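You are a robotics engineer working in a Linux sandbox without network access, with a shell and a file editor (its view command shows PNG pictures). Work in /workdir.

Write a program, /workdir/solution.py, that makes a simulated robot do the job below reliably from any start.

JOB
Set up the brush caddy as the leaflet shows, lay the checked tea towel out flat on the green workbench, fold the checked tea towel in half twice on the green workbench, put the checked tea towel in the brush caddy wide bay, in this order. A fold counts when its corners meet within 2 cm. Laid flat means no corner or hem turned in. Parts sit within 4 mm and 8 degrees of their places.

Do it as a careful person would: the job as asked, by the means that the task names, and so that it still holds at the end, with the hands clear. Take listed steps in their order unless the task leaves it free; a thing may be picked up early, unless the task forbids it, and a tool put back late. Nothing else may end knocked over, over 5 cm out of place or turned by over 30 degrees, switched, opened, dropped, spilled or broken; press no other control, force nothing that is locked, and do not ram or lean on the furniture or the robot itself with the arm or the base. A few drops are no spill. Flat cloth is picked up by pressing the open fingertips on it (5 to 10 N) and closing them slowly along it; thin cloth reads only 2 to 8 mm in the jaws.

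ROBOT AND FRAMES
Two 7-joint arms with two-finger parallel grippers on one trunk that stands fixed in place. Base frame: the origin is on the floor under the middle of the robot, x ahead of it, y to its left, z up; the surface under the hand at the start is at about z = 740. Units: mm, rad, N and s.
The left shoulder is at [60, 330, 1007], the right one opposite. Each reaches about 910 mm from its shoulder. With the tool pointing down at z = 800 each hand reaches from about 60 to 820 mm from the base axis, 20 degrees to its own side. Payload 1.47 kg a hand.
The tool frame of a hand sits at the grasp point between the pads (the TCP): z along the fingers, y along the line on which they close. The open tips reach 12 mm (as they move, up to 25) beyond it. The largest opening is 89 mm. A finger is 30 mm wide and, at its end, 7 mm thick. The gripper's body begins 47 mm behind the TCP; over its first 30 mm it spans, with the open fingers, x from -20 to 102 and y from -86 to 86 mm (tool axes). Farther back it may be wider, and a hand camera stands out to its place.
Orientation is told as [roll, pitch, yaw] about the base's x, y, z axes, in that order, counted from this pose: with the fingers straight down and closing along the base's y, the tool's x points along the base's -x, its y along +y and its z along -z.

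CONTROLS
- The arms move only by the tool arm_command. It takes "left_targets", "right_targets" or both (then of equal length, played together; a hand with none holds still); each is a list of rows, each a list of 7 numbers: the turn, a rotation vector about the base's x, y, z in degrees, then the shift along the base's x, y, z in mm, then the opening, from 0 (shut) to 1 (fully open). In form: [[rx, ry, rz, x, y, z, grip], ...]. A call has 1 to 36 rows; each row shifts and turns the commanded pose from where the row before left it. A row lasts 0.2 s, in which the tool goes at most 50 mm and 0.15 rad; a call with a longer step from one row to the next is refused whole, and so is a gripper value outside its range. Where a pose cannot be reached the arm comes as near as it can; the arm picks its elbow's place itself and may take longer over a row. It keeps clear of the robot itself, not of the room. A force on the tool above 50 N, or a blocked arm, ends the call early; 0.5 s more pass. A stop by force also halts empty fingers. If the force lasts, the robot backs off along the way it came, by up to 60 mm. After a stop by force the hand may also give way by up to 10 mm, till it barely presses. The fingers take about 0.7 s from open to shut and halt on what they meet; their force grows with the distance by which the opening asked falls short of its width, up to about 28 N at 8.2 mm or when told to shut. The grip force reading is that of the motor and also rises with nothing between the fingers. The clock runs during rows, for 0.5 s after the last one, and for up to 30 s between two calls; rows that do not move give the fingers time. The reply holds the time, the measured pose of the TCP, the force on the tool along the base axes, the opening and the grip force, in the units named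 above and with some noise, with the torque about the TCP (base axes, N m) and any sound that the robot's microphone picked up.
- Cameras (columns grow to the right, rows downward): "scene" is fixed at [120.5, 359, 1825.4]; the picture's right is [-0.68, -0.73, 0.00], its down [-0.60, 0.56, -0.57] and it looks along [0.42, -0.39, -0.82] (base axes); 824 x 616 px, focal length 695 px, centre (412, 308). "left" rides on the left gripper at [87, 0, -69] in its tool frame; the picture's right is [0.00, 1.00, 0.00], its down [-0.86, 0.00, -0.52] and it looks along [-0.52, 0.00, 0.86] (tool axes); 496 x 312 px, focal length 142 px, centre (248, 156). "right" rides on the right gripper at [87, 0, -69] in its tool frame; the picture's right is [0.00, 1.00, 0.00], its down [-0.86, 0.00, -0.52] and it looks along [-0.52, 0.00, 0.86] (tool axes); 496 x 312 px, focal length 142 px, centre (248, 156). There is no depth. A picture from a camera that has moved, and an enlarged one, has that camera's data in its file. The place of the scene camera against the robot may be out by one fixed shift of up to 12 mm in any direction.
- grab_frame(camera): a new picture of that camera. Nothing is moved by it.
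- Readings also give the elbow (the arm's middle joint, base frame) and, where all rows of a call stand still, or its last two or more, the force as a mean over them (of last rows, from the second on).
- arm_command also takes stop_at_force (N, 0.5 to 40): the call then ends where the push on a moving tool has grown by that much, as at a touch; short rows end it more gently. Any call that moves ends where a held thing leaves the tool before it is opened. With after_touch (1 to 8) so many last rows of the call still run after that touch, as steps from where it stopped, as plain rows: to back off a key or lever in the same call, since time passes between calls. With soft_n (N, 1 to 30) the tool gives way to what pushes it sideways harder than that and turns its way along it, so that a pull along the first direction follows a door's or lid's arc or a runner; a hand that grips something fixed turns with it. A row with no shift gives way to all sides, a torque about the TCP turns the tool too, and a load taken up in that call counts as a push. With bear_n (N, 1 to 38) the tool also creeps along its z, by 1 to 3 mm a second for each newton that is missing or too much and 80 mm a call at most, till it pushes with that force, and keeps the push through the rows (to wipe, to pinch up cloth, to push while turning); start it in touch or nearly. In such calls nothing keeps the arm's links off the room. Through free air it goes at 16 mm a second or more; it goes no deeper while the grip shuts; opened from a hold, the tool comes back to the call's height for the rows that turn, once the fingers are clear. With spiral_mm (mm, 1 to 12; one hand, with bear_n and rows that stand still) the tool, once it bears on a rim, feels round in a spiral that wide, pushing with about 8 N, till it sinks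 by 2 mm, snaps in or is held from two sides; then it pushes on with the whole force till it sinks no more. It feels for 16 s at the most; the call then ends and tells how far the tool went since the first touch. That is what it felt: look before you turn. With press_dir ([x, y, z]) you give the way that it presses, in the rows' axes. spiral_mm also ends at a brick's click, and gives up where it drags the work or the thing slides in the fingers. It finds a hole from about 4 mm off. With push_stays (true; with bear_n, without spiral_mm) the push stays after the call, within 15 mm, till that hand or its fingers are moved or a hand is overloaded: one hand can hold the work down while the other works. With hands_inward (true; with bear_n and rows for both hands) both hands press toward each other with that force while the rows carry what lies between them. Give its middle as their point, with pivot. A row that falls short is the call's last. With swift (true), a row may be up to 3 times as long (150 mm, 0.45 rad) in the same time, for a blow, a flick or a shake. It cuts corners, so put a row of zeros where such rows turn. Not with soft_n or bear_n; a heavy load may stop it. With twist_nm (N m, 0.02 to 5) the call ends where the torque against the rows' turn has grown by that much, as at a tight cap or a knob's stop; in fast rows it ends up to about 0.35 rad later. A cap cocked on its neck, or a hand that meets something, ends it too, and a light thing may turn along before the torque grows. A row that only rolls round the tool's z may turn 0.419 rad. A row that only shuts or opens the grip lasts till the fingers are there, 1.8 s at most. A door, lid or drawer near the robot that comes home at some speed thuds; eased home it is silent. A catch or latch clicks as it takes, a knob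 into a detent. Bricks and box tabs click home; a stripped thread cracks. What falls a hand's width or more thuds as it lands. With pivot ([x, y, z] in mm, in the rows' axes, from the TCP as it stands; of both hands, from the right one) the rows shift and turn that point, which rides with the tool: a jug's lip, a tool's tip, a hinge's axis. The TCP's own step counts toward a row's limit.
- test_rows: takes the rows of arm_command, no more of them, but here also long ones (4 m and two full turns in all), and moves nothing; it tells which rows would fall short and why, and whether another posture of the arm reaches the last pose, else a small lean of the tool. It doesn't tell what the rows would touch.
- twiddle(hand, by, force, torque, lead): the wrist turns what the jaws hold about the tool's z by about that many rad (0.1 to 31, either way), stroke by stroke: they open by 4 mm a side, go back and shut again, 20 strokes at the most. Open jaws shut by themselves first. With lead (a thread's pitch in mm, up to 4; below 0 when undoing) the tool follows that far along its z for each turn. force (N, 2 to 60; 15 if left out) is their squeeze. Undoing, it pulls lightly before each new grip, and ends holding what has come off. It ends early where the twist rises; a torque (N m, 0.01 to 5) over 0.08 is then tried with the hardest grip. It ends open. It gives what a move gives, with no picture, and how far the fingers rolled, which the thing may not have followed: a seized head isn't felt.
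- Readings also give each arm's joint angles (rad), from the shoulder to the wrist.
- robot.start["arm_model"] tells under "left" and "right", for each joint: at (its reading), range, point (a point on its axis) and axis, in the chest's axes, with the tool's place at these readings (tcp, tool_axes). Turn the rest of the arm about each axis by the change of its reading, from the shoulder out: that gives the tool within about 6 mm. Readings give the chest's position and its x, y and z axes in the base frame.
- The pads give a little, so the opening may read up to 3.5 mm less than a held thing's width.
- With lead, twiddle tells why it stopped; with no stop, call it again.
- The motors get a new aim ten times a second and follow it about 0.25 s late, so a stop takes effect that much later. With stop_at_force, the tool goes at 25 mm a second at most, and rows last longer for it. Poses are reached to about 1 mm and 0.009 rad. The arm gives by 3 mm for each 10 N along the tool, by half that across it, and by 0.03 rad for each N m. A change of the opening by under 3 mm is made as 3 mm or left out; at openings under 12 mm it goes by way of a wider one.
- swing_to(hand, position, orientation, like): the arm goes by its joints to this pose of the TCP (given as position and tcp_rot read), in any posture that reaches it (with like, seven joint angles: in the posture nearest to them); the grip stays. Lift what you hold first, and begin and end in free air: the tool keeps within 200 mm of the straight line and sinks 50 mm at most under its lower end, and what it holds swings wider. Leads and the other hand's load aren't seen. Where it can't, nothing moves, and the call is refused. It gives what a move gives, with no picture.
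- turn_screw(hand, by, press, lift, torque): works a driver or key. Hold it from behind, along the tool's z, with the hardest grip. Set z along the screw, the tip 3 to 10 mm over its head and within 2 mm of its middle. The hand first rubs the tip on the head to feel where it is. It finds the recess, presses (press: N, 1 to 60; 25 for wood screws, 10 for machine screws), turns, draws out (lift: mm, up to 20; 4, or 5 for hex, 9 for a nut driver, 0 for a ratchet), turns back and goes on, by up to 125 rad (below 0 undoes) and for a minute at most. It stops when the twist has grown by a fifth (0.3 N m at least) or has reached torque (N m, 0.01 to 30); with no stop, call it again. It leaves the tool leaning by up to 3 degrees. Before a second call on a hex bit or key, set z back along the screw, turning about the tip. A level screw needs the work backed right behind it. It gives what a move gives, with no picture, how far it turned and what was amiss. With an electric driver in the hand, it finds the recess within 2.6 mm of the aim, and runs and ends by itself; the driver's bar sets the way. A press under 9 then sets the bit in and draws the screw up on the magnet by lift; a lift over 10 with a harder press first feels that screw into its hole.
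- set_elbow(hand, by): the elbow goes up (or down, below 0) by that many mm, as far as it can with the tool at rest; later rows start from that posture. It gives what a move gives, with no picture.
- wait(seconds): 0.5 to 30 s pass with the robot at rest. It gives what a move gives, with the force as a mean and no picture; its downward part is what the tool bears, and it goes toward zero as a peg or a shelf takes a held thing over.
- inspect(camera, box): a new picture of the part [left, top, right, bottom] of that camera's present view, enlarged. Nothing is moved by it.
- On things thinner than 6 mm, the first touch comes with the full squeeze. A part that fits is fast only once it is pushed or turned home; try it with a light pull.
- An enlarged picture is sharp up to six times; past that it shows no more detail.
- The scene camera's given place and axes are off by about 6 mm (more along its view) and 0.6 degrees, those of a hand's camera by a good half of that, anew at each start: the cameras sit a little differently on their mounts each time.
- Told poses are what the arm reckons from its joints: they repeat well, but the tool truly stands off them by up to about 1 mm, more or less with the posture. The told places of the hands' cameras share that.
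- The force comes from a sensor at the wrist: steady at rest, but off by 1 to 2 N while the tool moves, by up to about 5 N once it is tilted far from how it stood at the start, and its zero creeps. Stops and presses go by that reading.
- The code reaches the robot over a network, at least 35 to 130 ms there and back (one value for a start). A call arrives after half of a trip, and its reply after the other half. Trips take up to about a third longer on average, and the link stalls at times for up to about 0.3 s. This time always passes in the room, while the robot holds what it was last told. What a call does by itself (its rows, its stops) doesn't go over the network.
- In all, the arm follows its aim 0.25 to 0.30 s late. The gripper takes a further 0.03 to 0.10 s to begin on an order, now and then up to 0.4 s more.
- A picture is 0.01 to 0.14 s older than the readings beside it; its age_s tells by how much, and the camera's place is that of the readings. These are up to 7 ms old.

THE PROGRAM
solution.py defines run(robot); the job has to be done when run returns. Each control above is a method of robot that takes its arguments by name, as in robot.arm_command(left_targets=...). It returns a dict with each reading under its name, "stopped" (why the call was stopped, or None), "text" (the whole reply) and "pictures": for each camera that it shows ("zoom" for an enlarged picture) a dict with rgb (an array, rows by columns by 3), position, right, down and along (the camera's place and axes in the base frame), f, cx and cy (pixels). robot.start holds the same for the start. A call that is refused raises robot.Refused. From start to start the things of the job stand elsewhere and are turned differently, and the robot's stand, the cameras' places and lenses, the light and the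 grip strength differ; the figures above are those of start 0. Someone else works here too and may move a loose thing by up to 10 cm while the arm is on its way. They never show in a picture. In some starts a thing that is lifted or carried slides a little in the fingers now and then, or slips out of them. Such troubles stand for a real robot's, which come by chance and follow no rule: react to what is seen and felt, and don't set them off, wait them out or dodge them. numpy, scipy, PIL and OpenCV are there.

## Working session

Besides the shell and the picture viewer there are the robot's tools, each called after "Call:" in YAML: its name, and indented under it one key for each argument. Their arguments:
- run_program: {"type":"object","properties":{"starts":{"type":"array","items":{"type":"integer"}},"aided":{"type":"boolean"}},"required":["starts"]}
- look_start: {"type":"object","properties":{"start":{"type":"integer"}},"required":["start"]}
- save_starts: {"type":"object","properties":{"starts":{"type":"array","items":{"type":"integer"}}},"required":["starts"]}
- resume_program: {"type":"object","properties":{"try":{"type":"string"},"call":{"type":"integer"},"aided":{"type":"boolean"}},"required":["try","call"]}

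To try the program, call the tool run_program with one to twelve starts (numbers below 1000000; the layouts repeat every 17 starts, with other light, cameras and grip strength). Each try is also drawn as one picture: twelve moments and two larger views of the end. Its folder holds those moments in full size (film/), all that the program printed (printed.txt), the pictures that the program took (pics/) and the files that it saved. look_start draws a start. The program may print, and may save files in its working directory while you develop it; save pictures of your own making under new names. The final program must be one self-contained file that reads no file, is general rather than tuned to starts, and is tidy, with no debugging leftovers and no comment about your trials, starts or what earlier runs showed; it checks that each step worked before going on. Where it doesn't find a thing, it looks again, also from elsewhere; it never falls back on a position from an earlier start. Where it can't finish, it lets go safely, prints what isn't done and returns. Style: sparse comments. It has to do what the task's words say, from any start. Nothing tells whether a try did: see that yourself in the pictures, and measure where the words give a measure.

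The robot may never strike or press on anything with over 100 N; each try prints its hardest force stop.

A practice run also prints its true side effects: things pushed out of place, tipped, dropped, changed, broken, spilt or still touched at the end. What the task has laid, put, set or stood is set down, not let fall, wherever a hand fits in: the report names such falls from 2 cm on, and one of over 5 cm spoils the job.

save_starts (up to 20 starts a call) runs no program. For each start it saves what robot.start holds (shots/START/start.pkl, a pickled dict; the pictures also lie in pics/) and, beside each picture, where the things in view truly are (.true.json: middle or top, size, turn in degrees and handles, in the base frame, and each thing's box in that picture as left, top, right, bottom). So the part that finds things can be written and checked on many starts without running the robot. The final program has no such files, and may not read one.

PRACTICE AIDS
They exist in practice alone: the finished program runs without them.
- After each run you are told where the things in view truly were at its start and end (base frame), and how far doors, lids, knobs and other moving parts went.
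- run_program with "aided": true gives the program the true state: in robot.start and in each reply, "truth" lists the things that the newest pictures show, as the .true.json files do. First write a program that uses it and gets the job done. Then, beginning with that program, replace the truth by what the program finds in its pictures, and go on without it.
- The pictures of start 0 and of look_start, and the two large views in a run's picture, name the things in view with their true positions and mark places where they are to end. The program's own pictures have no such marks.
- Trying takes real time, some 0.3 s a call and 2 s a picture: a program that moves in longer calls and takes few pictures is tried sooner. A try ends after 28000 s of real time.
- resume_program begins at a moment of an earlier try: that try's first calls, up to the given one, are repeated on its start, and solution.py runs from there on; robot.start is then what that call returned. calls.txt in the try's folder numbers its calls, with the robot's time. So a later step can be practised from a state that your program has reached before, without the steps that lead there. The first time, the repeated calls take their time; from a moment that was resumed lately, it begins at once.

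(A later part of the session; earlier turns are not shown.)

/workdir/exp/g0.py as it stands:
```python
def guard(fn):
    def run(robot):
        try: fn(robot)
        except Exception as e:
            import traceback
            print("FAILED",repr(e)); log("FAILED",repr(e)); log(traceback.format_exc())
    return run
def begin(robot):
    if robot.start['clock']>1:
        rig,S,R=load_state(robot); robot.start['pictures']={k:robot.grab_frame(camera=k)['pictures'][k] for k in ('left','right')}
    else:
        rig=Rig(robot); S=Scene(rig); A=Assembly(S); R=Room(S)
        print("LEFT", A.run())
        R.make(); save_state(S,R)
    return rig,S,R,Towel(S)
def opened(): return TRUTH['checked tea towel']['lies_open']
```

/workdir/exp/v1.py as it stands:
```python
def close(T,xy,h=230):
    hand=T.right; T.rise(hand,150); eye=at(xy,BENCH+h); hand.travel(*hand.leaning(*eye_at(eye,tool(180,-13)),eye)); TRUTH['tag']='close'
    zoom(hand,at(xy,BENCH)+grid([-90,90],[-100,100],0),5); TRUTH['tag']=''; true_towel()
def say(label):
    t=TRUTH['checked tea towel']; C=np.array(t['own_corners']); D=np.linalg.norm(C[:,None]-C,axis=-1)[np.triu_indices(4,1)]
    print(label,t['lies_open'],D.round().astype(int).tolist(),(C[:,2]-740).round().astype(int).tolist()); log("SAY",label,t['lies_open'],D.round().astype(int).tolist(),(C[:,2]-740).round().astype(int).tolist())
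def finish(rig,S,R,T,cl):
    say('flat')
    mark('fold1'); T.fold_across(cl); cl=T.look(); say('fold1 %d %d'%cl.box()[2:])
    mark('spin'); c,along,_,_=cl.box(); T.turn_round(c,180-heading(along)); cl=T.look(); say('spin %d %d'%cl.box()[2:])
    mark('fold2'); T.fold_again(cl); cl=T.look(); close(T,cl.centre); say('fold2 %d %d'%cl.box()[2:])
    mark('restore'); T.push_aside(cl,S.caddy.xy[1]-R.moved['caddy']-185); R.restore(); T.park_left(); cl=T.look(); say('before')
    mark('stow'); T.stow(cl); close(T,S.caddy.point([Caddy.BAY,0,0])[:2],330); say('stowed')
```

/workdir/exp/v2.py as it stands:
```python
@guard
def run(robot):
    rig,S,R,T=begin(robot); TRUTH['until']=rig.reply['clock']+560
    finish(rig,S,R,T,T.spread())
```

```bash
cd /workdir; sed -i 's/+560/+330/' exp/v2.py; python3 build.py exp/g0.py exp/v1.py exp/v2.py; cat src/01_dev.py
```

```text
2390 lines
import time, pickle, json  # DEV
T0 = time.time()  # DEV
LOG = open("log.txt", "a")  # DEV
TRUTH = {}  # DEV
COUNT = [0]  # DEV
def log(*a):  # DEV
    print(*[np.round(x, 1).tolist() if isinstance(x, np.ndarray) else (round(float(x), 2) if isinstance(x, (float, np.floating)) else x) for x in a], file=LOG, flush=True)  # DEV
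def log_reply(r, rows, options):  # DEV
    extra = [l for l in r["text"].split("\n") if not l.startswith(("left_", "right_", "chest", "clock", "head")) and "joints allow" not in l]  # DEV
    for h in rows:  # DEV
        s = h.side  # DEV
        log("   .", r["clock"], "rt%d" % (time.time() - T0), s[0], len(rows[h]), r[s + "_position"], "y%.0f l%.0f j3 %.1f" % (split_pose(h.R)[1], np.degrees(norm(split_pose(h.R)[0])), h.q[2]), "F", r[s + "_wrist_force"], "g", r[s + "_opening"], r[s + "_grip_force"], options or "", " | ".join(extra)[:300])  # DEV
def note_truth(reply, data, camera, rig):  # DEV
    COUNT[0] += 1  # DEV
    if "truth" in reply:  # DEV
        TRUTH["all"] = reply["truth"]  # DEV
        for t in reply["truth"]: TRUTH[t["name"]] = t  # DEV
    with open("views.pkl", "ab") as f:  # DEV
        pickle.dump(dict(n=COUNT[0], camera=camera, data={k: v for k, v in data.items() if k != "rgb"}, truth=reply.get("truth"), clock=rig.reply["clock"], tag=TRUTH.get("tag"), mount=rig.hands[camera].lens.error.copy() if camera in rig.hands else None, state={k: v for k, v in rig.reply.items() if k.startswith(("left_", "right_"))}), f)  # DEV
def true_towel():  # DEV
    t = TRUTH.get("checked tea towel")  # DEV
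    if t is None: return None, 0  # DEV
    C = np.array(t["own_corners"])  # DEV
    log("TOWEL", C.astype(int).tolist(), t["lies_open"], t["top_z"], np.linalg.norm(C - np.roll(C, -1, 0), axis=1).round())  # DEV
    return C, t["lies_open"]  # DEV
def draw_cloth(cl, C=None, label="", marks=()):  # DEV
    im = np.uint8(cl.plan.rgb[..., ::-1]).copy(); px = lambda xy: tuple(int(round(a)) for a in (cl.plan.origin - xy[:2])[::-1])  # DEV
    if cl.found:  # DEV
        for p in cl.outline[::4]: cv2.circle(im, px(p), 0, (0, 0, 0), 1)  # DEV
        for c in cl.corners:  # DEV
            for h in c.hems: cv2.line(im, px(c.tip), px(c.tip + h * 28), (0, 255, 0) if c.score > -0.3 else (0, 128, 255), 1)  # DEV
            cv2.putText(im, "%.1f" % c.score, px(c.tip - c.inward * 22 + [-5, 15]), 0, 0.6, (0, 255, 255), 2)  # DEV
    if C is not None:  # DEV
        for k, c in enumerate(C): cv2.circle(im, px(c), 4, (0, 0, 255), 1); cv2.putText(im, str(k), px(c + [0, -5, 0]), 0, 0.6, (0, 0, 255), 2)  # DEV
    for m in marks: cv2.drawMarker(im, px(m), (255, 0, 255), 0, 14, 2)  # DEV
    cv2.putText(im, label, (5, im.shape[0] - 8), 0, 0.7, (0, 255, 255), 2)  # DEV
    return im  # DEV
SHOTS = [0]  # DEV
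def note_cloth(cl, label=""):  # DEV
    C, o = true_towel(); SHOTS[0] += 1  # DEV
    cv2.imwrite("plan%02d.png" % SHOTS[0], np.uint8(cl.plan.rgb[..., ::-1])); json.dump(dict(origin=cl.plan.origin.tolist(), truth=TRUTH.get("checked tea towel"), label=TRUTH.get("label", "")), open("plan%02d.json" % SHOTS[0], "w"))  # DEV
    cv2.imwrite("top%02d.png" % SHOTS[0], draw_cloth(cl, C, "%s %.2f %s" % (TRUTH.get("label", ""), o, label + (" a%.2f" % (cl.area / 87500) if cl.found else ""))))  # DEV
def true_miss(thing):  # DEV
    same = [t for t in TRUTH.get("all") or [] if t["name"].replace(" stencil", "").replace("caddy handle", "handle") == thing.name]  # DEV
    c = thing.centre + (45 * UP if thing.name == "handle" else 0)  # DEV
    if not same: return "?"  # DEV
    t = min(same, key=lambda t: norm(c - t["centre"]))  # DEV
    return "miss %s tilt %s yaw %s" % (np.round(c - t["centre"], 1).tolist(), t.get("tilt"), t.get("yaw"))  # DEV
def note(**k):  # DEV
    with open("notes.pkl", "ab") as f: pickle.dump(dict(n=COUNT[0], **{a: (b.__dict__ if hasattr(b, "__dict__") else b) for a, b in k.items()}), f)  # DEV
def which():  # DEV
    import os  # DEV
    return int(os.getcwd().split("start")[-1])  # DEV
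def save_state(scene, room):  # DEV
    d = dict(lens={s: h.lens.__dict__ for s, h in scene.rig.hands.items()}, front=scene.front, left_edge=scene.left_edge, moved=room.moved, things={n: getattr(scene, n) and getattr(scene, n).__dict__ for n in ("caddy", "board", "leaflet")}, calls=None)  # DEV
    pickle.dump(d, open("/workdir/tmp/state_%d.pkl" % which(), "wb")); log("SAVED at clock", scene.rig.reply["clock"])  # DEV
def load_state(robot):  # DEV
    d = pickle.load(open("/workdir/tmp/state_%d.pkl" % which(), "rb")); rig = Rig(robot); scene = Scene(rig); room = Room(scene)  # DEV
    for s, h in rig.hands.items(): h.lens.__dict__.update(d["lens"][s])  # DEV
    scene.front, scene.left_edge, room.moved, scene.calibrated, scene.surveys = d["front"], d["left_edge"], d["moved"], set(rig.hands.values()), 1  # DEV
    for n, kind in (("caddy", Caddy), ("board", Board), ("leaflet", Leaflet)):  # DEV
        t = d["things"][n]; setattr(scene, n, t and kind(*t["xy"], t["yaw"], t["rise"]))  # DEV
    return rig, scene, room  # DEV
def mark(name):  # DEV
    log("MARK", name); TRUTH["label"] = name  # DEV
def spy(T, label, p=None, half=150):  # DEV
    if "scene" not in TRUTH: TRUTH["scene"] = T.rig.picture("scene")  # DEV
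    u = np.clip(TRUTH["scene"].project(np.array(T.right.p + [0, 60, -100] if p is None else p, float)), [half, half * .75], [824 - half, 616 - half * .75]); T.rig.picture("scene", [u[0] - half, u[1] - half * .75, u[0] + half, u[1] + half * .75])  # DEV
    t = TRUTH.get("checked tea towel")  # DEV
    if t is None: return  # DEV
    C = np.array(t["own_corners"]); log("SPY", label, COUNT[0], C.astype(int).tolist(), t["lies_open"], np.linalg.norm(C[:, None] - C, axis=-1)[np.triu_indices(4, 1)].round().astype(int).tolist(), T.left.opening, T.right.opening)  # DEV
```

Call:
run_program:
  starts: [0,1,2,3,4,6,7,8,10,13,14,15]
  aided: true

```text
start 0: the program ran to its end; ended at 825 s after 523 calls; force stops 0; side effects: none; picture: runs/079_start0/film.png
truly, at the start (base frame, mm): brush caddy middle [373.0, -60.0, 760.0], turned -93.0 degrees; caddy handle middle [628.0, -101.0, 791.0], turned -89.0 degrees; red tube middle [538.0, 24.0, 783.0], turned -89.0 degrees; red stencil brush middle [593.0, -25.0, 811.0], turned -89.0 degrees; paste stick middle [549.0, -78.0, 787.0], turned -89.0 degrees; yellow tube middle [539.0, -26.0, 783.0], turned -89.0 degrees; yellow stencil brush middle [591.0, 75.0, 811.0], turned -89.0 degrees; paste stick middle [573.0, -131.0, 787.0], turned -131.0 degrees; blue tube middle [695.0, 72.0, 754.0], turned -91.0 degrees; blue stencil brush middle [592.0, 25.0, 811.0], turned -89.0 degrees; paste stick middle [555.0, -242.0, 752.0], turned -175.0 degrees; checked tea towel middle [547.0, -355.0, 762.0], its own corners [[506.0, -242.0, 741.0], [490.0, -346.0, 741.0], [536.0, -460.0, 741.0], [560.0, -295.0, 748.0]], 20% lying open; green workbench top [648.0, -298.0, 740.0], turned -90.0 degrees; brush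 caddy wide bay top [376.0, -5.0, 748.0], turned -93.0 degrees; brush board middle [579.0, -50.0, 758.0], turned -89.0 degrees; small yellow t-shirt middle [519.0, 437.0, 772.0], its own corners (two of the hem, then the upper outer ends) [[428.0, 407.0, 746.0], [515.0, 399.0, 742.0], [593.0, 366.0, 743.0], [487.0, 532.0, 741.0]], the middle of its top edge [608.0, 483.0, 747.0], 23% lying open
truly, at the end (base frame, mm): brush caddy middle [376.0, -60.0, 760.0], turned -93.0 degrees; caddy handle middle [373.0, -106.0, 793.0], turned 177.0 degrees; red tube middle [432.0, -139.0, 785.0], turned 46.0 degrees; red stencil brush middle [431.0, -139.0, 827.0], turned -75.0 degrees; paste stick middle [309.0, -180.0, 789.0], turned -119.0 degrees; yellow tube middle [372.0, -136.0, 785.0], turned -12.0 degrees; yellow stencil brush middle [373.0, -135.0, 827.0], turned -118.0 degrees; paste stick middle [370.0, -184.0, 789.0], turned 139.0 degrees; blue tube middle [313.0, -133.0, 785.0], turned 140.0 degrees; blue stencil brush middle [312.0, -131.0, 827.0], turned -134.0 degrees; paste stick middle [428.0, -186.0, 789.0], turned 21.0 degrees; checked tea towel middle [366.0, -4.0, 755.0], its own corners [[283.0, -62.0, 754.0], [296.0, -66.0, 760.0], [296.0, -78.0, 749.0], [283.0, -67.0, 749.0]], 25% lying open; green workbench top [648.0, -298.0, 740.0], turned -90.0 degrees; brush caddy wide bay top [379.0, -5.0, 748.0], turned -93.0 degrees; small yellow t-shirt middle [519.0, 437.0, 772.0], its own corners (two of the hem, then the upper outer ends) [[428.0, 407.0, 746.0], [515.0, 399.0, 742.0], [593.0, 366.0, 743.0], [487.0, 532.0, 741.0]], the middle of its top edge [608.0, 483.0, 747.0], 23% lying open; brush board middle [580.0, -50.0, 758.0], turned -89.0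 degrees
LEFT []
flat 1.0 [296, 432, 314, 315, 431, 297] [1, 7, 4, 2]
fold1 320 150 0.52 [9, 319, 319, 314, 314, 6] [2, 10, 7, 1]
spin 322 148 0.5 [9, 317, 317, 312, 312, 7] [2, 10, 9, 2]
fold2 171 168 0.28 [16, 31, 11, 23, 15, 22] [5, 13, 1, 3]
before 0.28 [16, 31, 11, 23, 15, 22] [5, 13, 1, 3]
stowed 0.25 [15, 21, 7, 16, 17, 17] [14, 20, 9, 9]

start 1: the program ran to its end; ended at 786 s after 482 calls; force stops 0; side effects: none; picture: runs/079_start1/film.png
truly, at the start (base frame, mm): brush caddy middle [334.0, -55.0, 760.0], turned -93.0 degrees; caddy handle middle [581.0, -160.0, 791.0], turned -90.0 degrees; red tube middle [493.0, -33.0, 783.0], turned -90.0 degrees; red stencil brush middle [547.0, -83.0, 811.0], turned -90.0 degrees; paste stick middle [503.0, -136.0, 787.0], turned -90.0 degrees; yellow tube middle [493.0, -83.0, 783.0], turned -90.0 degrees; yellow stencil brush middle [547.0, 17.0, 811.0], turned -90.0 degrees; paste stick middle [547.0, -209.0, 787.0], turned -32.0 degrees; blue tube middle [627.0, 70.0, 754.0], turned -51.0 degrees; blue stencil brush middle [547.0, -33.0, 811.0], turned -90.0 degrees; paste stick middle [527.0, -301.0, 752.0], turned -179.0 degrees; checked tea towel middle [369.0, -456.0, 766.0], its own corners [[366.0, -346.0, 741.0], [330.0, -458.0, 742.0], [370.0, -567.0, 741.0], [374.0, -387.0, 781.0]], 18% lying open; green workbench top [598.0, -348.0, 740.0], turned -90.0 degrees; brush caddy wide bay top [337.0, 0.0, 748.0], turned -93.0 degrees; small yellow t-shirt middle [469.0, 387.0, 772.0], its own corners (two of the hem, then the upper outer ends) [[378.0, 357.0, 746.0], [465.0, 349.0, 742.0], [543.0, 316.0, 743.0], [437.0, 482.0, 741.0]], the middle of its top edge [558.0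, 433.0, 747.0], 23% lying open; brush board middle [533.0, -108.0, 758.0], turned -90.0 degrees
truly, at the end (base frame, mm): brush caddy middle [332.0, 19.0, 760.0], turned -93.0 degrees; caddy handle middle [329.0, -27.0, 793.0], turned 177.0 degrees; red tube middle [387.0, -60.0, 785.0], turned 44.0 degrees; red stencil brush middle [387.0, -61.0, 827.0], turned -75.0 degrees; paste stick middle [265.0, -102.0, 789.0], turned -120.0 degrees; yellow tube middle [327.0, -56.0, 785.0], turned -15.0 degrees; yellow stencil brush middle [326.0, -57.0, 827.0], turned -120.0 degrees; paste stick middle [385.0, -108.0, 789.0], turned -107.0 degrees; blue tube middle [267.0, -53.0, 785.0], turned -148.0 degrees; blue stencil brush middle [268.0, -54.0, 827.0], turned -105.0 degrees; paste stick middle [325.0, -105.0, 789.0], turned 3.0 degrees; checked tea towel middle [449.0, -410.0, 750.0], its own corners [[470.0, -269.0, 741.0], [465.0, -526.0, 753.0], [393.0, -580.0, 741.0], [477.0, -306.0, 741.0]], 30% lying open; green workbench top [598.0, -348.0, 740.0], turned -90.0 degrees; brush caddy wide bay top [335.0, 74.0, 748.0], turned -93.0 degrees; brush board middle [532.0, -40.0, 758.0], turned -90.0 degrees; caddy leaflet middle [783.0, -318.0, 873.0], turned -92.0 degrees
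LEFT []
Looking again: the hands did not get to their places.
Looking again: the hands did not get to their places.
Looking again: the hands did not get to their places.
FAILED Failed('the towel does not lie flat')

start 2: the program ran to its end; ended at 764 s after 497 calls; force stops 0; side effects: none; picture: runs/079_start2/film.png
truly, at the start (base frame, mm): brush caddy middle [332.0, -84.0, 760.0], turned -94.0 degrees; caddy handle middle [583.0, -126.0, 791.0], turned -88.0 degrees; red tube middle [491.0, -3.0, 783.0], turned -88.0 degrees; red stencil brush middle [546.0, -51.0, 811.0], turned -88.0 degrees; paste stick middle [515.0, -102.0, 787.0], turned -134.0 degrees; yellow tube middle [492.0, -53.0, 783.0], turned -88.0 degrees; yellow stencil brush middle [543.0, 49.0, 811.0], turned -88.0 degrees; paste stick middle [506.0, -157.0, 787.0], turned -88.0 degrees; blue tube middle [647.0, 35.0, 754.0], turned -89.0 degrees; blue stencil brush middle [545.0, -1.0, 811.0], turned -88.0 degrees; paste stick middle [473.0, -315.0, 781.0], turned -117.0 degrees; checked tea towel middle [397.0, -476.0, 761.0], its own corners [[375.0, -360.0, 741.0], [356.0, -478.0, 741.0], [386.0, -593.0, 741.0], [409.0, -405.0, 761.0]], 20% lying open; green workbench top [598.0, -348.0, 740.0], turned -90.0 degrees; brush caddy wide bay top [336.0, -29.0, 748.0], turned -94.0 degrees; caddy leaflet middle [734.0, -432.0, 873.0], turned -86.0 degrees; brush board middle [533.0, -76.0, 758.0], turned -88.0 degrees
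truly, at the end (base frame, mm): brush caddy middle [333.0, 22.0, 760.0], turned -94.0 degrees; caddy handle middle [330.0, -24.0, 793.0], turned 176.0 degrees; red tube middle [387.0, -59.0, 785.0], turned 47.0 degrees; red stencil brush middle [386.0, -59.0, 827.0], turned -88.0 degrees; paste stick middle [264.0, -97.0, 789.0], turned -150.0 degrees; yellow tube middle [328.0, -54.0, 785.0], turned 0.0 degrees; yellow stencil brush middle [328.0, -56.0, 827.0], turned -118.0 degrees; paste stick middle [323.0, -102.0, 789.0], turned -119.0 degrees; blue tube middle [268.0, -49.0, 785.0], turned -78.0 degrees; blue stencil brush middle [267.0, -48.0, 827.0], turned -103.0 degrees; paste stick middle [383.0, -107.0, 789.0], turned 167.0 degrees; checked tea towel middle [388.0, -412.0, 748.0], its own corners [[482.0, -290.0, 741.0], [428.0, -304.0, 741.0], [371.0, -404.0, 744.0], [347.0, -559.0, 746.0]], 38% lying open; green workbench top [598.0, -348.0, 740.0], turned -90.0 degrees; brush caddy wide bay top [338.0, 76.0, 748.0], turned -94.0 degrees; brush board middle [533.0, -38.0, 758.0], turned -88.0 degrees; caddy leaflet middle [734.0, -432.0, 873.0], turned -86.0 degrees
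LEFT []
Looking again: the hands did not get to their places.
Looking again: the hands did not get to their places.
Looking again: the hands did not get to their places.
FAILED Failed('the towel does not lie flat')

start 3: the program ran to its end; ended at 773 s after 498 calls; force stops 0; side effects: none; picture: runs/079_start3/film.png
truly, at the start (base frame, mm): brush caddy middle [335.0, -114.0, 760.0], turned -89.0 degrees; caddy handle middle [578.0, -140.0, 791.0], turned -93.0 degrees; red tube middle [496.0, -10.0, 783.0], turned -93.0 degrees; red stencil brush middle [548.0, -62.0, 811.0], turned -93.0 degrees; paste stick middle [597.0, 36.0, 787.0], turned 62.0 degrees; yellow tube middle [494.0, -60.0, 783.0], turned -93.0 degrees; yellow stencil brush middle [552.0, 38.0, 811.0], turned -93.0 degrees; paste stick middle [533.0, -120.0, 787.0], turned 26.0 degrees; blue tube middle [533.0, -229.0, 783.0], turned 145.0 degrees; blue stencil brush middle [550.0, -12.0, 811.0], turned -93.0 degrees; paste stick middle [473.0, -302.0, 781.0], turned 68.0 degrees; checked tea towel middle [395.0, -482.0, 762.0], its own corners [[369.0, -366.0, 741.0], [351.0, -477.0, 741.0], [389.0, -580.0, 741.0], [406.0, -409.0, 747.0]], 18% lying open; green workbench top [598.0, -348.0, 740.0], turned -90.0 degrees; brush caddy wide bay top [334.0, -59.0, 748.0], turned -89.0 degrees; brush board middle [533.0, -86.0, 758.0], turned -93.0 degrees; small yellow t-shirt middle [469.0, 387.0, 772.0], its own corners (two of the hem, then the upper outer ends) [[378.0, 357.0, 746.0], [465.0, 349.0, 742.0], [543.0, 316.0, 743.0], [437.0, 482.0, 741.0]], the middle of its top edge [558.0, 433.0, 747.0], 23% lying open
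truly, at the end (base frame, mm): brush caddy middle [337.0, 18.0, 760.0], turned -88.0 degrees; caddy handle middle [339.0, -27.0, 793.0], turned -178.0 degrees; red tube middle [400.0, -56.0, 785.0], turned 43.0 degrees; red stencil brush middle [401.0, -55.0, 827.0], turned -78.0 degrees; paste stick middle [281.0, -108.0, 789.0], turned 18.0 degrees; yellow tube middle [340.0, -58.0, 785.0], turned -16.0 degrees; yellow stencil brush middle [341.0, -58.0, 827.0], turned -122.0 degrees; paste stick middle [341.0, -108.0, 789.0], turned -78.0 degrees; blue tube middle [280.0, -60.0, 785.0], turned 161.0 degrees; blue stencil brush middle [281.0, -61.0, 827.0], turned -107.0 degrees; paste stick middle [400.0, -105.0, 789.0], turned 9.0 degrees; checked tea towel middle [433.0, -457.0, 750.0], its own corners [[381.0, -264.0, 750.0], [476.0, -493.0, 745.0], [386.0, -643.0, 741.0], [485.0, -512.0, 756.0]], 34% lying open; green workbench top [598.0, -348.0, 740.0], turned -90.0 degrees; brush caddy wide bay top [335.0, 73.0, 748.0], turned -88.0 degrees; brush board middle [531.0, -38.0, 758.0], turned -92.0 degrees
LEFT []
Looking again: the hands did not get to their places.
Looking again: the hands did not get to their places.
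Looking again: the hands did not get to their places.
FAILED Failed('the towel does not lie flat')

start 4: the program ran to its end; ended at 737 s after 486 calls; force stops 0; side effects: none; picture: runs/079_start4/film.png
truly, at the start (base frame, mm): brush caddy middle [385.0, -44.0, 760.0], turned -87.0 degrees; caddy handle middle [638.0, -50.0, 791.0], turned -91.0 degrees; red tube middle [553.0, 78.0, 783.0], turned -91.0 degrees; red stencil brush middle [606.0, 27.0, 811.0], turned -91.0 degrees; paste stick middle [567.0, -82.0, 787.0], turned 87.0 degrees; yellow tube middle [552.0, 28.0, 783.0], turned -91.0 degrees; yellow stencil brush middle [608.0, 127.0, 811.0], turned -91.0 degrees; paste stick middle [598.0, -132.0, 787.0], turned -86.0 degrees; blue tube middle [652.0, 114.0, 783.0], turned -35.0 degrees; blue stencil brush middle [607.0, 77.0, 811.0], turned -91.0 degrees; paste stick middle [546.0, -270.0, 781.0], turned -51.0 degrees; checked tea towel middle [530.0, -431.0, 764.0], its own corners [[520.0, -322.0, 741.0], [489.0, -436.0, 741.0], [532.0, -534.0, 741.0], [507.0, -369.0, 771.0]], 16% lying open; green workbench top [648.0, -248.0, 740.0], turned -90.0 degrees; brush caddy wide bay top [383.0, 11.0, 748.0], turned -87.0 degrees; brush board middle [592.0, 3.0, 758.0], turned -91.0 degrees; small yellow t-shirt middle [519.0, 487.0, 772.0], its own corners (two of the hem, then the upper outer ends) [[428.0, 457.0, 746.0], [515.0, 449.0, 742.0], [593.0, 416.0, 743.0], [487.0, 582.0, 741.0]], the middle of its top edge [608.0, 533.0, 747.0], 23% lying open
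truly, at the end (base frame, mm): brush caddy middle [385.0, 20.0, 760.0], turned -87.0 degrees; caddy handle middle [388.0, -25.0, 793.0], turned -177.0 degrees; red tube middle [448.0, -52.0, 785.0], turned 44.0 degrees; red stencil brush middle [448.0, -51.0, 827.0], turned -76.0 degrees; paste stick middle [331.0, -108.0, 789.0], turned 57.0 degrees; yellow tube middle [389.0, -56.0, 785.0], turned -14.0 degrees; yellow stencil brush middle [389.0, -57.0, 827.0], turned -136.0 degrees; paste stick middle [452.0, -101.0, 789.0], turned -160.0 degrees; blue tube middle [329.0, -59.0, 785.0], turned -95.0 degrees; blue stencil brush middle [329.0, -60.0, 827.0], turned -136.0 degrees; paste stick middle [390.0, -104.0, 789.0], turned -124.0 degrees; checked tea towel middle [438.0, -412.0, 745.0], its own corners [[311.0, -556.0, 745.0], [305.0, -286.0, 746.0], [545.0, -255.0, 741.0], [532.0, -392.0, 742.0]], 65% lying open; green workbench top [648.0, -248.0, 740.0], turned -90.0 degrees; brush caddy wide bay top [382.0, 75.0, 748.0], turned -87.0 degrees; brush board middle [592.0, 3.0, 758.0], turned -92.0 degrees
LEFT []
FAILED Failed('the towel does not lie flat')

start 6: the program ran to its end; ended at 856 s after 511 calls; force stops 0; side effects: none; picture: runs/079_start6/film.png
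truly, at the start (base frame, mm): brush caddy middle [344.0, -123.0, 760.0], turned -94.0 degrees; caddy handle middle [595.0, -183.0, 791.0], turned -87.0 degrees; red tube middle [500.0, -61.0, 783.0], turned -87.0 degrees; red stencil brush middle [557.0, -108.0, 811.0], turned -87.0 degrees; paste stick middle [505.0, -157.0, 787.0], turned -67.0 degrees; yellow tube middle [503.0, -111.0, 783.0], turned -87.0 degrees; yellow stencil brush middle [551.0, -8.0, 811.0], turned -87.0 degrees; paste stick middle [588.0, -4.0, 787.0], turned 82.0 degrees; blue tube middle [497.0, -11.0, 783.0], turned -87.0 degrees; blue stencil brush middle [554.0, -58.0, 811.0], turned -87.0 degrees; paste stick middle [496.0, -329.0, 781.0], turned -145.0 degrees; checked tea towel middle [468.0, -423.0, 764.0], its own corners [[427.0, -321.0, 741.0], [417.0, -426.0, 741.0], [457.0, -519.0, 741.0], [458.0, -352.0, 766.0]], 18% lying open; green workbench top [598.0, -348.0, 740.0], turned -90.0 degrees; brush caddy wide bay top [347.0, -68.0, 748.0], turned -94.0 degrees; brush board middle [544.0, -133.0, 758.0], turned -87.0 degrees; small yellow t-shirt middle [469.0, 387.0, 772.0], its own corners (two of the hem, then the upper outer ends) [[378.0, 357.0, 746.0], [465.0, 349.0, 742.0], [543.0, 316.0, 743.0], [437.0, 482.0, 741.0]], the middle of its top edge [558.0, 433.0, 747.0], 23% lying open
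truly, at the end (base frame, mm): brush caddy middle [343.0, 23.0, 760.0], turned -94.0 degrees; caddy handle middle [340.0, -23.0, 793.0], turned 176.0 degrees; red tube middle [398.0, -58.0, 785.0], turned 49.0 degrees; red stencil brush middle [397.0, -58.0, 827.0], turned -102.0 degrees; paste stick middle [336.0, -101.0, 789.0], turned -157.0 degrees; yellow tube middle [338.0, -54.0, 785.0], turned -11.0 degrees; yellow stencil brush middle [338.0, -54.0, 827.0], turned -117.0 degrees; paste stick middle [275.0, -97.0, 789.0], turned 37.0 degrees; blue tube middle [279.0, -49.0, 785.0], turned -177.0 degrees; blue stencil brush middle [278.0, -49.0, 827.0], turned -102.0 degrees; paste stick middle [395.0, -108.0, 789.0], turned 140.0 degrees; checked tea towel middle [422.0, -356.0, 754.0], its own corners [[394.0, -389.0, 741.0], [397.0, -358.0, 741.0], [401.0, -348.0, 742.0], [378.0, -404.0, 761.0]], 23% lying open; green workbench top [598.0, -348.0, 740.0], turned -90.0 degrees; brush caddy wide bay top [347.0, 77.0, 748.0], turned -94.0 degrees; brush board middle [547.0, -39.0, 758.0], turned -88.0 degrees; caddy leaflet middle [748.0, -299.0, 873.0], turned -84.0 degrees
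Looking again: the handle does not go in.
LEFT []
Looking again: the hands did not get to their places.
Looking again: the hands did not get to their places.
Looking again: the towel slipped out.
FAILED Failed('the towel does not lie flat')

start 7: the program ran to its end; ended at 756 s after 473 calls; force stops 0; side effects: none; picture: runs/079_start7/film.png
truly, at the start (base frame, mm): brush caddy middle [371.0, -101.0, 761.0], turned -92.0 degrees; caddy handle middle [633.0, -92.0, 791.0], turned -88.0 degrees; red tube middle [637.0, 95.0, 783.0], turned -5.0 degrees; red stencil brush middle [596.0, -16.0, 811.0], turned -88.0 degrees; paste stick middle [529.0, -88.0, 787.0], turned -86.0 degrees; yellow tube middle [542.0, -18.0, 783.0], turned -88.0 degrees; yellow stencil brush middle [592.0, 84.0, 811.0], turned -88.0 degrees; paste stick middle [597.0, -88.0, 787.0], turned 92.0 degrees; blue tube middle [538.0, 82.0, 783.0], turned -88.0 degrees; blue stencil brush middle [594.0, 34.0, 811.0], turned -88.0 degrees; paste stick middle [543.0, -276.0, 781.0], turned 168.0 degrees; checked tea towel middle [437.0, -359.0, 763.0], its own corners [[466.0, -254.0, 740.0], [408.0, -361.0, 741.0], [436.0, -459.0, 741.0], [380.0, -380.0, 753.0]], 16% lying open; green workbench top [648.0, -298.0, 740.0], turned -90.0 degrees; brush caddy wide bay top [373.0, -46.0, 749.0], turned -92.0 degrees; small yellow t-shirt middle [519.0, 437.0, 772.0], its own corners (two of the hem, then the upper outer ends) [[428.0, 407.0, 746.0], [515.0, 398.0, 742.0], [594.0, 366.0, 743.0], [487.0, 532.0, 741.0]], the middle of its top edge [608.0, 483.0, 747.0], 23% lying open; brush board middle [583.0, -41.0, 758.0], turned -88.0 degrees
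truly, at the end (base frame, mm): brush caddy middle [376.0, 15.0, 760.0], turned -91.0 degrees; caddy handle middle [374.0, -31.0, 793.0], turned 179.0 degrees; red tube middle [434.0, -61.0, 785.0], turned -48.0 degrees; red stencil brush middle [430.0, -61.0, 827.0], turned -87.0 degrees; paste stick middle [314.0, -110.0, 789.0], turned -116.0 degrees; yellow tube middle [375.0, -60.0, 785.0], turned 30.0 degrees; yellow stencil brush middle [374.0, -59.0, 827.0], turned -118.0 degrees; paste stick middle [433.0, -110.0, 789.0], turned 18.0 degrees; blue tube middle [315.0, -59.0, 785.0], turned 33.0 degrees; blue stencil brush middle [315.0, -59.0, 827.0], turned -102.0 degrees; paste stick middle [374.0, -110.0, 789.0], turned 93.0 degrees; checked tea towel middle [457.0, -410.0, 742.0], its own corners [[323.0, -247.0, 746.0], [612.0, -262.0, 745.0], [599.0, -576.0, 741.0], [313.0, -544.0, 749.0]], 97% lying open; green workbench top [648.0, -298.0, 740.0], turned -90.0 degrees; brush caddy wide bay top [377.0, 70.0, 748.0], turned -91.0 degrees; brush board middle [584.0, -39.0, 758.0], turned -88.0 degrees; caddy leaflet middle [821.0, -213.0, 873.0], turned -80.0 degrees
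LEFT []
Looking again: the towel is out of reach.
FAILED Failed('the towel does not lie flat')

start 8: the program ran to its end; ended at 911 s after 596 calls; force stops 0; side effects: none; picture: runs/079_start8/film.png
truly, at the start (base frame, mm): brush caddy middle [382.0, -82.0, 760.0], turned -86.0 degrees; caddy handle middle [631.0, -110.0, 791.0], turned -90.0 degrees; red tube middle [543.0, 17.0, 783.0], turned -90.0 degrees; red stencil brush middle [597.0, -33.0, 811.0], turned -90.0 degrees; paste stick middle [589.0, -85.0, 787.0], turned 156.0 degrees; yellow tube middle [543.0, -33.0, 783.0], turned -90.0 degrees; yellow stencil brush middle [597.0, 67.0, 811.0], turned -90.0 degrees; paste stick middle [553.0, -138.0, 787.0], turned -90.0 degrees; blue tube middle [703.0, 74.0, 754.0], turned -96.0 degrees; blue stencil brush middle [597.0, 17.0, 811.0], turned -90.0 degrees; paste stick middle [567.0, -261.0, 781.0], turned 5.0 degrees; checked tea towel middle [468.0, -439.0, 761.0], its own corners [[432.0, -319.0, 741.0], [421.0, -436.0, 741.0], [453.0, -550.0, 741.0], [480.0, -382.0, 742.0]], 20% lying open; green workbench top [648.0, -298.0, 740.0], turned -90.0 degrees; brush caddy wide bay top [379.0, -27.0, 748.0], turned -86.0 degrees; small yellow t-shirt middle [519.0, 437.0, 772.0], its own corners (two of the hem, then the upper outer ends) [[428.0, 407.0, 746.0], [515.0, 399.0, 742.0], [593.0, 366.0, 743.0], [487.0, 532.0, 741.0]], the middle of its top edge [608.0, 483.0, 747.0], 23% lying open; brush board middle [583.0, -58.0, 758.0], turned -90.0 degrees
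truly, at the end (base frame, mm): brush caddy middle [382.0, 20.0, 760.0], turned -86.0 degrees; caddy handle middle [385.0, -25.0, 793.0], turned -177.0 degrees; red tube middle [447.0, -52.0, 785.0], turned 136.0 degrees; red stencil brush middle [444.0, -53.0, 827.0], turned -75.0 degrees; paste stick middle [330.0, -107.0, 789.0], turned 81.0 degrees; yellow tube middle [387.0, -56.0, 785.0], turned -14.0 degrees; yellow stencil brush middle [386.0, -52.0, 827.0], turned -120.0 degrees; paste stick middle [449.0, -100.0, 789.0], turned -165.0 degrees; blue tube middle [327.0, -59.0, 785.0], turned -145.0 degrees; blue stencil brush middle [328.0, -57.0, 827.0], turned -106.0 degrees; paste stick middle [389.0, -105.0, 789.0], turned -85.0 degrees; checked tea towel middle [478.0, -408.0, 743.0], its own corners [[383.0, -272.0, 777.0], [621.0, -259.0, 741.0], [612.0, -568.0, 744.0], [412.0, -555.0, 743.0]], 80% lying open; green workbench top [648.0, -298.0, 740.0], turned -90.0 degrees; brush caddy wide bay top [379.0, 75.0, 748.0], turned -86.0 degrees; caddy leaflet middle [815.0, -318.0, 873.0], turned -78.0 degrees; brush board middle [582.0, -41.0, 758.0], turned -90.0 degrees
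LEFT []
FAILED Failed('the towel does not lie flat')

start 10: the program ran to its end; ended at 832 s after 516 calls; force stops 0; side effects: none; picture: runs/079_start10/film.png
truly, at the start (base frame, mm): brush caddy middle [330.0, -152.0, 760.0], turned -88.0 degrees; caddy handle middle [581.0, -210.0, 791.0], turned -90.0 degrees; red tube middle [540.0, -183.0, 783.0], turned -33.0 degrees; red stencil brush middle [547.0, -133.0, 811.0], turned -90.0 degrees; paste stick middle [586.0, -17.0, 787.0], turned 156.0 degrees; yellow tube middle [652.0, -35.0, 754.0], turned 95.0 degrees; yellow stencil brush middle [547.0, -33.0, 811.0], turned -90.0 degrees; paste stick middle [503.0, -238.0, 787.0], turned -90.0 degrees; blue tube middle [493.0, -33.0, 783.0], turned -90.0 degrees; blue stencil brush middle [547.0, -83.0, 811.0], turned -90.0 degrees; paste stick middle [517.0, -416.0, 781.0], turned 28.0 degrees; checked tea towel middle [475.0, -541.0, 763.0], its own corners [[434.0, -424.0, 741.0], [423.0, -546.0, 741.0], [454.0, -649.0, 743.0], [475.0, -495.0, 777.0]], 21% lying open; green workbench top [598.0, -398.0, 740.0], turned -90.0 degrees; brush caddy wide bay top [327.0, -97.0, 748.0], turned -88.0 degrees; brush board middle [533.0, -158.0, 758.0], turned -90.0 degrees; small yellow t-shirt middle [469.0, 337.0, 772.0], its own corners (two of the hem, then the upper outer ends) [[378.0, 307.0, 746.0], [465.0, 299.0, 742.0], [543.0, 266.0, 743.0], [437.0, 432.0, 741.0]], the middle of its top edge [558.0, 383.0, 747.0], 23% lying open
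truly, at the end (base frame, mm): brush caddy middle [328.0, 19.0, 760.0], turned -88.0 degrees; caddy handle middle [330.0, -27.0, 793.0], turned -178.0 degrees; red tube middle [391.0, -55.0, 785.0], turned 133.0 degrees; red stencil brush middle [392.0, -55.0, 827.0], turned -90.0 degrees; paste stick middle [274.0, -108.0, 789.0], turned 113.0 degrees; yellow tube middle [331.0, -57.0, 785.0], turned 125.0 degrees; yellow stencil brush middle [331.0, -57.0, 827.0], turned -120.0 degrees; paste stick middle [392.0, -104.0, 789.0], turned -162.0 degrees; blue tube middle [271.0, -59.0, 785.0], turned 15.0 degrees; blue stencil brush middle [270.0, -59.0, 827.0], turned -120.0 degrees; paste stick middle [333.0, -107.0, 789.0], turned -32.0 degrees; checked tea towel middle [409.0, -385.0, 747.0], its own corners [[445.0, -532.0, 747.0], [449.0, -272.0, 741.0], [343.0, -215.0, 742.0], [289.0, -503.0, 750.0]], 50% lying open; green workbench top [598.0, -398.0, 740.0], turned -90.0 degrees; brush caddy wide bay top [326.0, 74.0, 748.0], turned -88.0 degrees; caddy leaflet middle [745.0, -431.0, 873.0], turned -82.0 degrees; brush board middle [532.0, -39.0, 758.0], turned -90.0 degrees
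LEFT []
Looking again: the hands did not get to their places.
Looking again: the hands did not get to their places.
Looking again: the hands did not get to their places.
FAILED Failed('the towel does not lie flat')

start 13: the program ran to its end; ended at 851 s after 527 calls; force stops 0; side effects: none; picture: runs/079_start13/film.png
truly, at the start (base frame, mm): brush caddy middle [430.0, -126.0, 760.0], turned 87.0 degrees; caddy handle middle [681.0, -160.0, 791.0], turned -90.0 degrees; red tube middle [593.0, -33.0, 783.0], turned -90.0 degrees; red stencil brush middle [647.0, -83.0, 811.0], turned -90.0 degrees; paste stick middle [576.0, -111.0, 787.0], turned -172.0 degrees; yellow tube middle [647.0, -231.0, 783.0], turned -91.0 degrees; yellow stencil brush middle [647.0, 17.0, 811.0], turned -90.0 degrees; paste stick middle [581.0, -224.0, 787.0], turned 119.0 degrees; blue tube middle [593.0, 17.0, 783.0], turned -90.0 degrees; blue stencil brush middle [647.0, -33.0, 811.0], turned -90.0 degrees; paste stick middle [603.0, -383.0, 781.0], turned 27.0 degrees; checked tea towel middle [566.0, -444.0, 762.0], its own corners [[559.0, -327.0, 741.0], [524.0, -436.0, 741.0], [550.0, -545.0, 741.0], [552.0, -392.0, 774.0]], 18% lying open; green workbench top [698.0, -348.0, 740.0], turned -90.0 degrees; brush caddy wide bay top [427.0, -181.0, 748.0], turned 87.0 degrees; brush board middle [633.0, -108.0, 758.0], turned -90.0 degrees; small yellow t-shirt middle [569.0, 387.0, 772.0], its own corners (two of the hem, then the upper outer ends) [[478.0, 357.0, 746.0], [565.0, 349.0, 742.0], [643.0, 316.0, 743.0], [537.0, 482.0, 741.0]], the middle of its top edge [658.0, 433.0, 747.0], 23% lying open
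truly, at the end (base frame, mm): brush caddy middle [431.0, -126.0, 760.0], turned 87.0 degrees; caddy handle middle [433.0, -80.0, 793.0], turned 177.0 degrees; red tube middle [375.0, -47.0, 785.0], turned 45.0 degrees; red stencil brush middle [373.0, -47.0, 827.0], turned -60.0 degrees; paste stick middle [376.0, 0.0, 789.0], turned -127.0 degrees; yellow tube middle [435.0, -50.0, 785.0], turned -62.0 degrees; yellow stencil brush middle [432.0, -50.0, 827.0], turned -104.0 degrees; paste stick middle [496.0, -3.0, 789.0], turned 164.0 degrees; blue tube middle [494.0, -52.0, 785.0], turned 179.0 degrees; blue stencil brush middle [494.0, -53.0, 827.0], turned -75.0 degrees; paste stick middle [436.0, 1.0, 789.0], turned 102.0 degrees; checked tea towel middle [415.0, -175.0, 755.0], its own corners [[336.0, -243.0, 752.0], [344.0, -225.0, 754.0], [353.0, -251.0, 749.0], [334.0, -247.0, 750.0]], 23% lying open; green workbench top [698.0, -348.0, 740.0], turned -90.0 degrees; brush caddy wide bay top [428.0, -181.0, 748.0], turned 87.0 degrees; brush board middle [631.0, -108.0, 758.0], turned -90.0 degrees; small yellow t-shirt middle [569.0, 387.0, 772.0], its own corners (two of the hem, then the upper outer ends) [[478.0, 357.0, 746.0], [565.0, 349.0, 742.0], [643.0, 316.0, 743.0], [537.0, 482.0, 741.0]], the middle of its top edge [658.0, 433.0, 747.0], 23% lying open
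LEFT []
flat 0.99 [293, 424, 305, 317, 432, 295] [10, 1, 5, 1]
fold1 324 158 0.52 [31, 303, 311, 316, 324, 11] [1, 3, 8, 1]
spin 324 154 0.5 [21, 304, 313, 313, 322, 11] [1, 1, 8, 1]
fold2 164 160 0.27 [20, 14, 5, 27, 22, 17] [4, 5, 1, 1]
before 0.27 [20, 14, 5, 27, 22, 17] [4, 5, 1, 1]
stowed 0.23 [20, 19, 5, 28, 24, 19] [12, 14, 9, 10]

start 14: the program ran to its end; ended at 872 s after 535 calls; force stops 0; side effects: none; picture: runs/079_start14/film.png
truly, at the start (base frame, mm): brush caddy middle [431.0, -206.0, 760.0], turned -87.0 degrees; caddy handle middle [689.0, -199.0, 791.0], turned -91.0 degrees; red tube middle [603.0, -70.0, 783.0], turned -91.0 degrees; red stencil brush middle [656.0, -121.0, 811.0], turned -91.0 degrees; paste stick middle [651.0, -292.0, 787.0], turned -180.0 degrees; yellow tube middle [602.0, -120.0, 783.0], turned -91.0 degrees; yellow stencil brush middle [658.0, -21.0, 811.0], turned -91.0 degrees; paste stick middle [610.0, -225.0, 787.0], turned -91.0 degrees; blue tube middle [604.0, -20.0, 783.0], turned -91.0 degrees; blue stencil brush middle [657.0, -71.0, 811.0], turned -91.0 degrees; paste stick middle [610.0, -337.0, 752.0], turned -175.0 degrees; checked tea towel middle [594.0, -505.0, 760.0], its own corners [[564.0, -395.0, 741.0], [547.0, -505.0, 741.0], [591.0, -603.0, 741.0], [581.0, -440.0, 764.0]], 19% lying open; green workbench top [698.0, -398.0, 740.0], turned -90.0 degrees; brush caddy wide bay top [428.0, -151.0, 748.0], turned -87.0 degrees; small yellow t-shirt middle [569.0, 337.0, 772.0], its own corners (two of the hem, then the upper outer ends) [[478.0, 307.0, 746.0], [565.0, 299.0, 742.0], [643.0, 266.0, 743.0], [537.0, 432.0, 741.0]], the middle of its top edge [658.0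, 383.0, 747.0], 23% lying open; brush board middle [642.0, -146.0, 758.0], turned -91.0 degrees
truly, at the end (base frame, mm): brush caddy middle [432.0, -207.0, 760.0], turned -86.0 degrees; caddy handle middle [436.0, -253.0, 793.0], turned -176.0 degrees; red tube middle [497.0, -279.0, 785.0], turned 88.0 degrees; red stencil brush middle [497.0, -279.0, 827.0], turned -106.0 degrees; paste stick middle [501.0, -327.0, 789.0], turned 120.0 degrees; yellow tube middle [437.0, -283.0, 785.0], turned 30.0 degrees; yellow stencil brush middle [438.0, -284.0, 827.0], turned -121.0 degrees; paste stick middle [440.0, -331.0, 789.0], turned 179.0 degrees; blue tube middle [378.0, -286.0, 785.0], turned 163.0 degrees; blue stencil brush middle [375.0, -288.0, 827.0], turned -91.0 degrees; paste stick middle [380.0, -334.0, 789.0], turned 72.0 degrees; checked tea towel middle [416.0, -157.0, 755.0], its own corners [[346.0, -230.0, 753.0], [358.0, -229.0, 755.0], [368.0, -244.0, 751.0], [348.0, -235.0, 749.0]], 24% lying open; green workbench top [698.0, -398.0, 740.0], turned -90.0 degrees; brush caddy wide bay top [429.0, -152.0, 748.0], turned -86.0 degrees; brush board middle [643.0, -145.0, 758.0], turned -91.0 degrees; small yellow t-shirt middle [569.0, 337.0, 772.0], its own corners (two of the hem, then the upper outer ends) [[478.0, 307.0, 746.0], [565.0, 299.0, 742.0], [643.0, 266.0, 743.0], [537.0, 432.0, 741.0]], the middle of its top edge [658.0, 383.0, 747.0], 23% lying open
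LEFT []
flat 0.96 [297, 432, 301, 318, 427, 298] [1, 1, 1, 1]
fold1 321 151 0.52 [3, 320, 315, 317, 312, 5] [1, 2, 5, 4]
spin 323 150 0.5 [4, 318, 315, 314, 311, 3] [1, 2, 6, 5]
fold2 170 163 0.28 [13, 27, 6, 15, 11, 22] [4, 7, 3, 1]
before 0.27 [13, 27, 6, 16, 11, 23] [4, 7, 3, 1]
stowed 0.24 [12, 26, 7, 18, 13, 22] [13, 15, 11, 9]

start 15: the program ran to its end; ended at 785 s after 483 calls; force stops 0; side effects: none; picture: runs/079_start15/film.png
truly, at the start (base frame, mm): brush caddy middle [335.0, -107.0, 760.0], turned -85.0 degrees; caddy handle middle [581.0, -210.0, 791.0], turned -90.0 degrees; red tube middle [493.0, -83.0, 783.0], turned -90.0 degrees; red stencil brush middle [547.0, -133.0, 811.0], turned -90.0 degrees; paste stick middle [503.0, -186.0, 787.0], turned -90.0 degrees; yellow tube middle [493.0, -133.0, 783.0], turned -90.0 degrees; yellow stencil brush middle [547.0, -33.0, 811.0], turned -90.0 degrees; paste stick middle [526.0, -267.0, 787.0], turned -132.0 degrees; blue tube middle [493.0, -33.0, 783.0], turned -90.0 degrees; blue stencil brush middle [547.0, -83.0, 811.0], turned -90.0 degrees; paste stick middle [491.0, -461.0, 781.0], turned -45.0 degrees; checked tea towel middle [427.0, -458.0, 767.0], its own corners [[428.0, -340.0, 741.0], [414.0, -465.0, 741.0], [470.0, -546.0, 741.0], [354.0, -422.0, 743.0]], 19% lying open; green workbench top [598.0, -398.0, 740.0], turned -90.0 degrees; brush caddy wide bay top [330.0, -53.0, 748.0], turned -85.0 degrees; caddy leaflet middle [754.0, -270.0, 873.0], turned -102.0 degrees; small yellow t-shirt middle [469.0, 337.0, 772.0], its own corners (two of the hem, then the upper outer ends) [[378.0, 307.0, 746.0], [465.0, 299.0, 742.0], [543.0, 266.0, 743.0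], [437.0, 432.0, 741.0]], the middle of its top edge [558.0, 383.0, 747.0], 23% lying open
truly, at the end (base frame, mm): brush caddy middle [333.0, 23.0, 760.0], turned -86.0 degrees; caddy handle middle [337.0, -23.0, 793.0], turned -176.0 degrees; red tube middle [399.0, -49.0, 785.0], turned 45.0 degrees; red stencil brush middle [398.0, -49.0, 827.0], turned -75.0 degrees; paste stick middle [281.0, -107.0, 789.0], turned -166.0 degrees; yellow tube middle [338.0, -53.0, 785.0], turned -14.0 degrees; yellow stencil brush middle [338.0, -52.0, 827.0], turned -120.0 degrees; paste stick middle [340.0, -101.0, 789.0], turned 137.0 degrees; blue tube middle [279.0, -57.0, 785.0], turned 178.0 degrees; blue stencil brush middle [277.0, -57.0, 827.0], turned -105.0 degrees; paste stick middle [403.0, -97.0, 789.0], turned -91.0 degrees; checked tea towel middle [421.0, -399.0, 753.0], its own corners [[428.0, -251.0, 743.0], [441.0, -531.0, 741.0], [433.0, -507.0, 742.0], [455.0, -315.0, 754.0]], 28% lying open; green workbench top [598.0, -398.0, 740.0], turned -90.0 degrees; brush caddy wide bay top [329.0, 78.0, 748.0], turned -86.0 degrees; brush board middle [531.0, -39.0, 758.0], turned -90.0 degrees; caddy leaflet middle [754.0, -270.0, 873.0], turned -102.0 degrees
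LEFT []
Looking again: the hands did not get to their places.
Looking again: the hands did not get to their places.
Looking again: the hands did not get to their places.
FAILED Failed('the towel does not lie flat')
```

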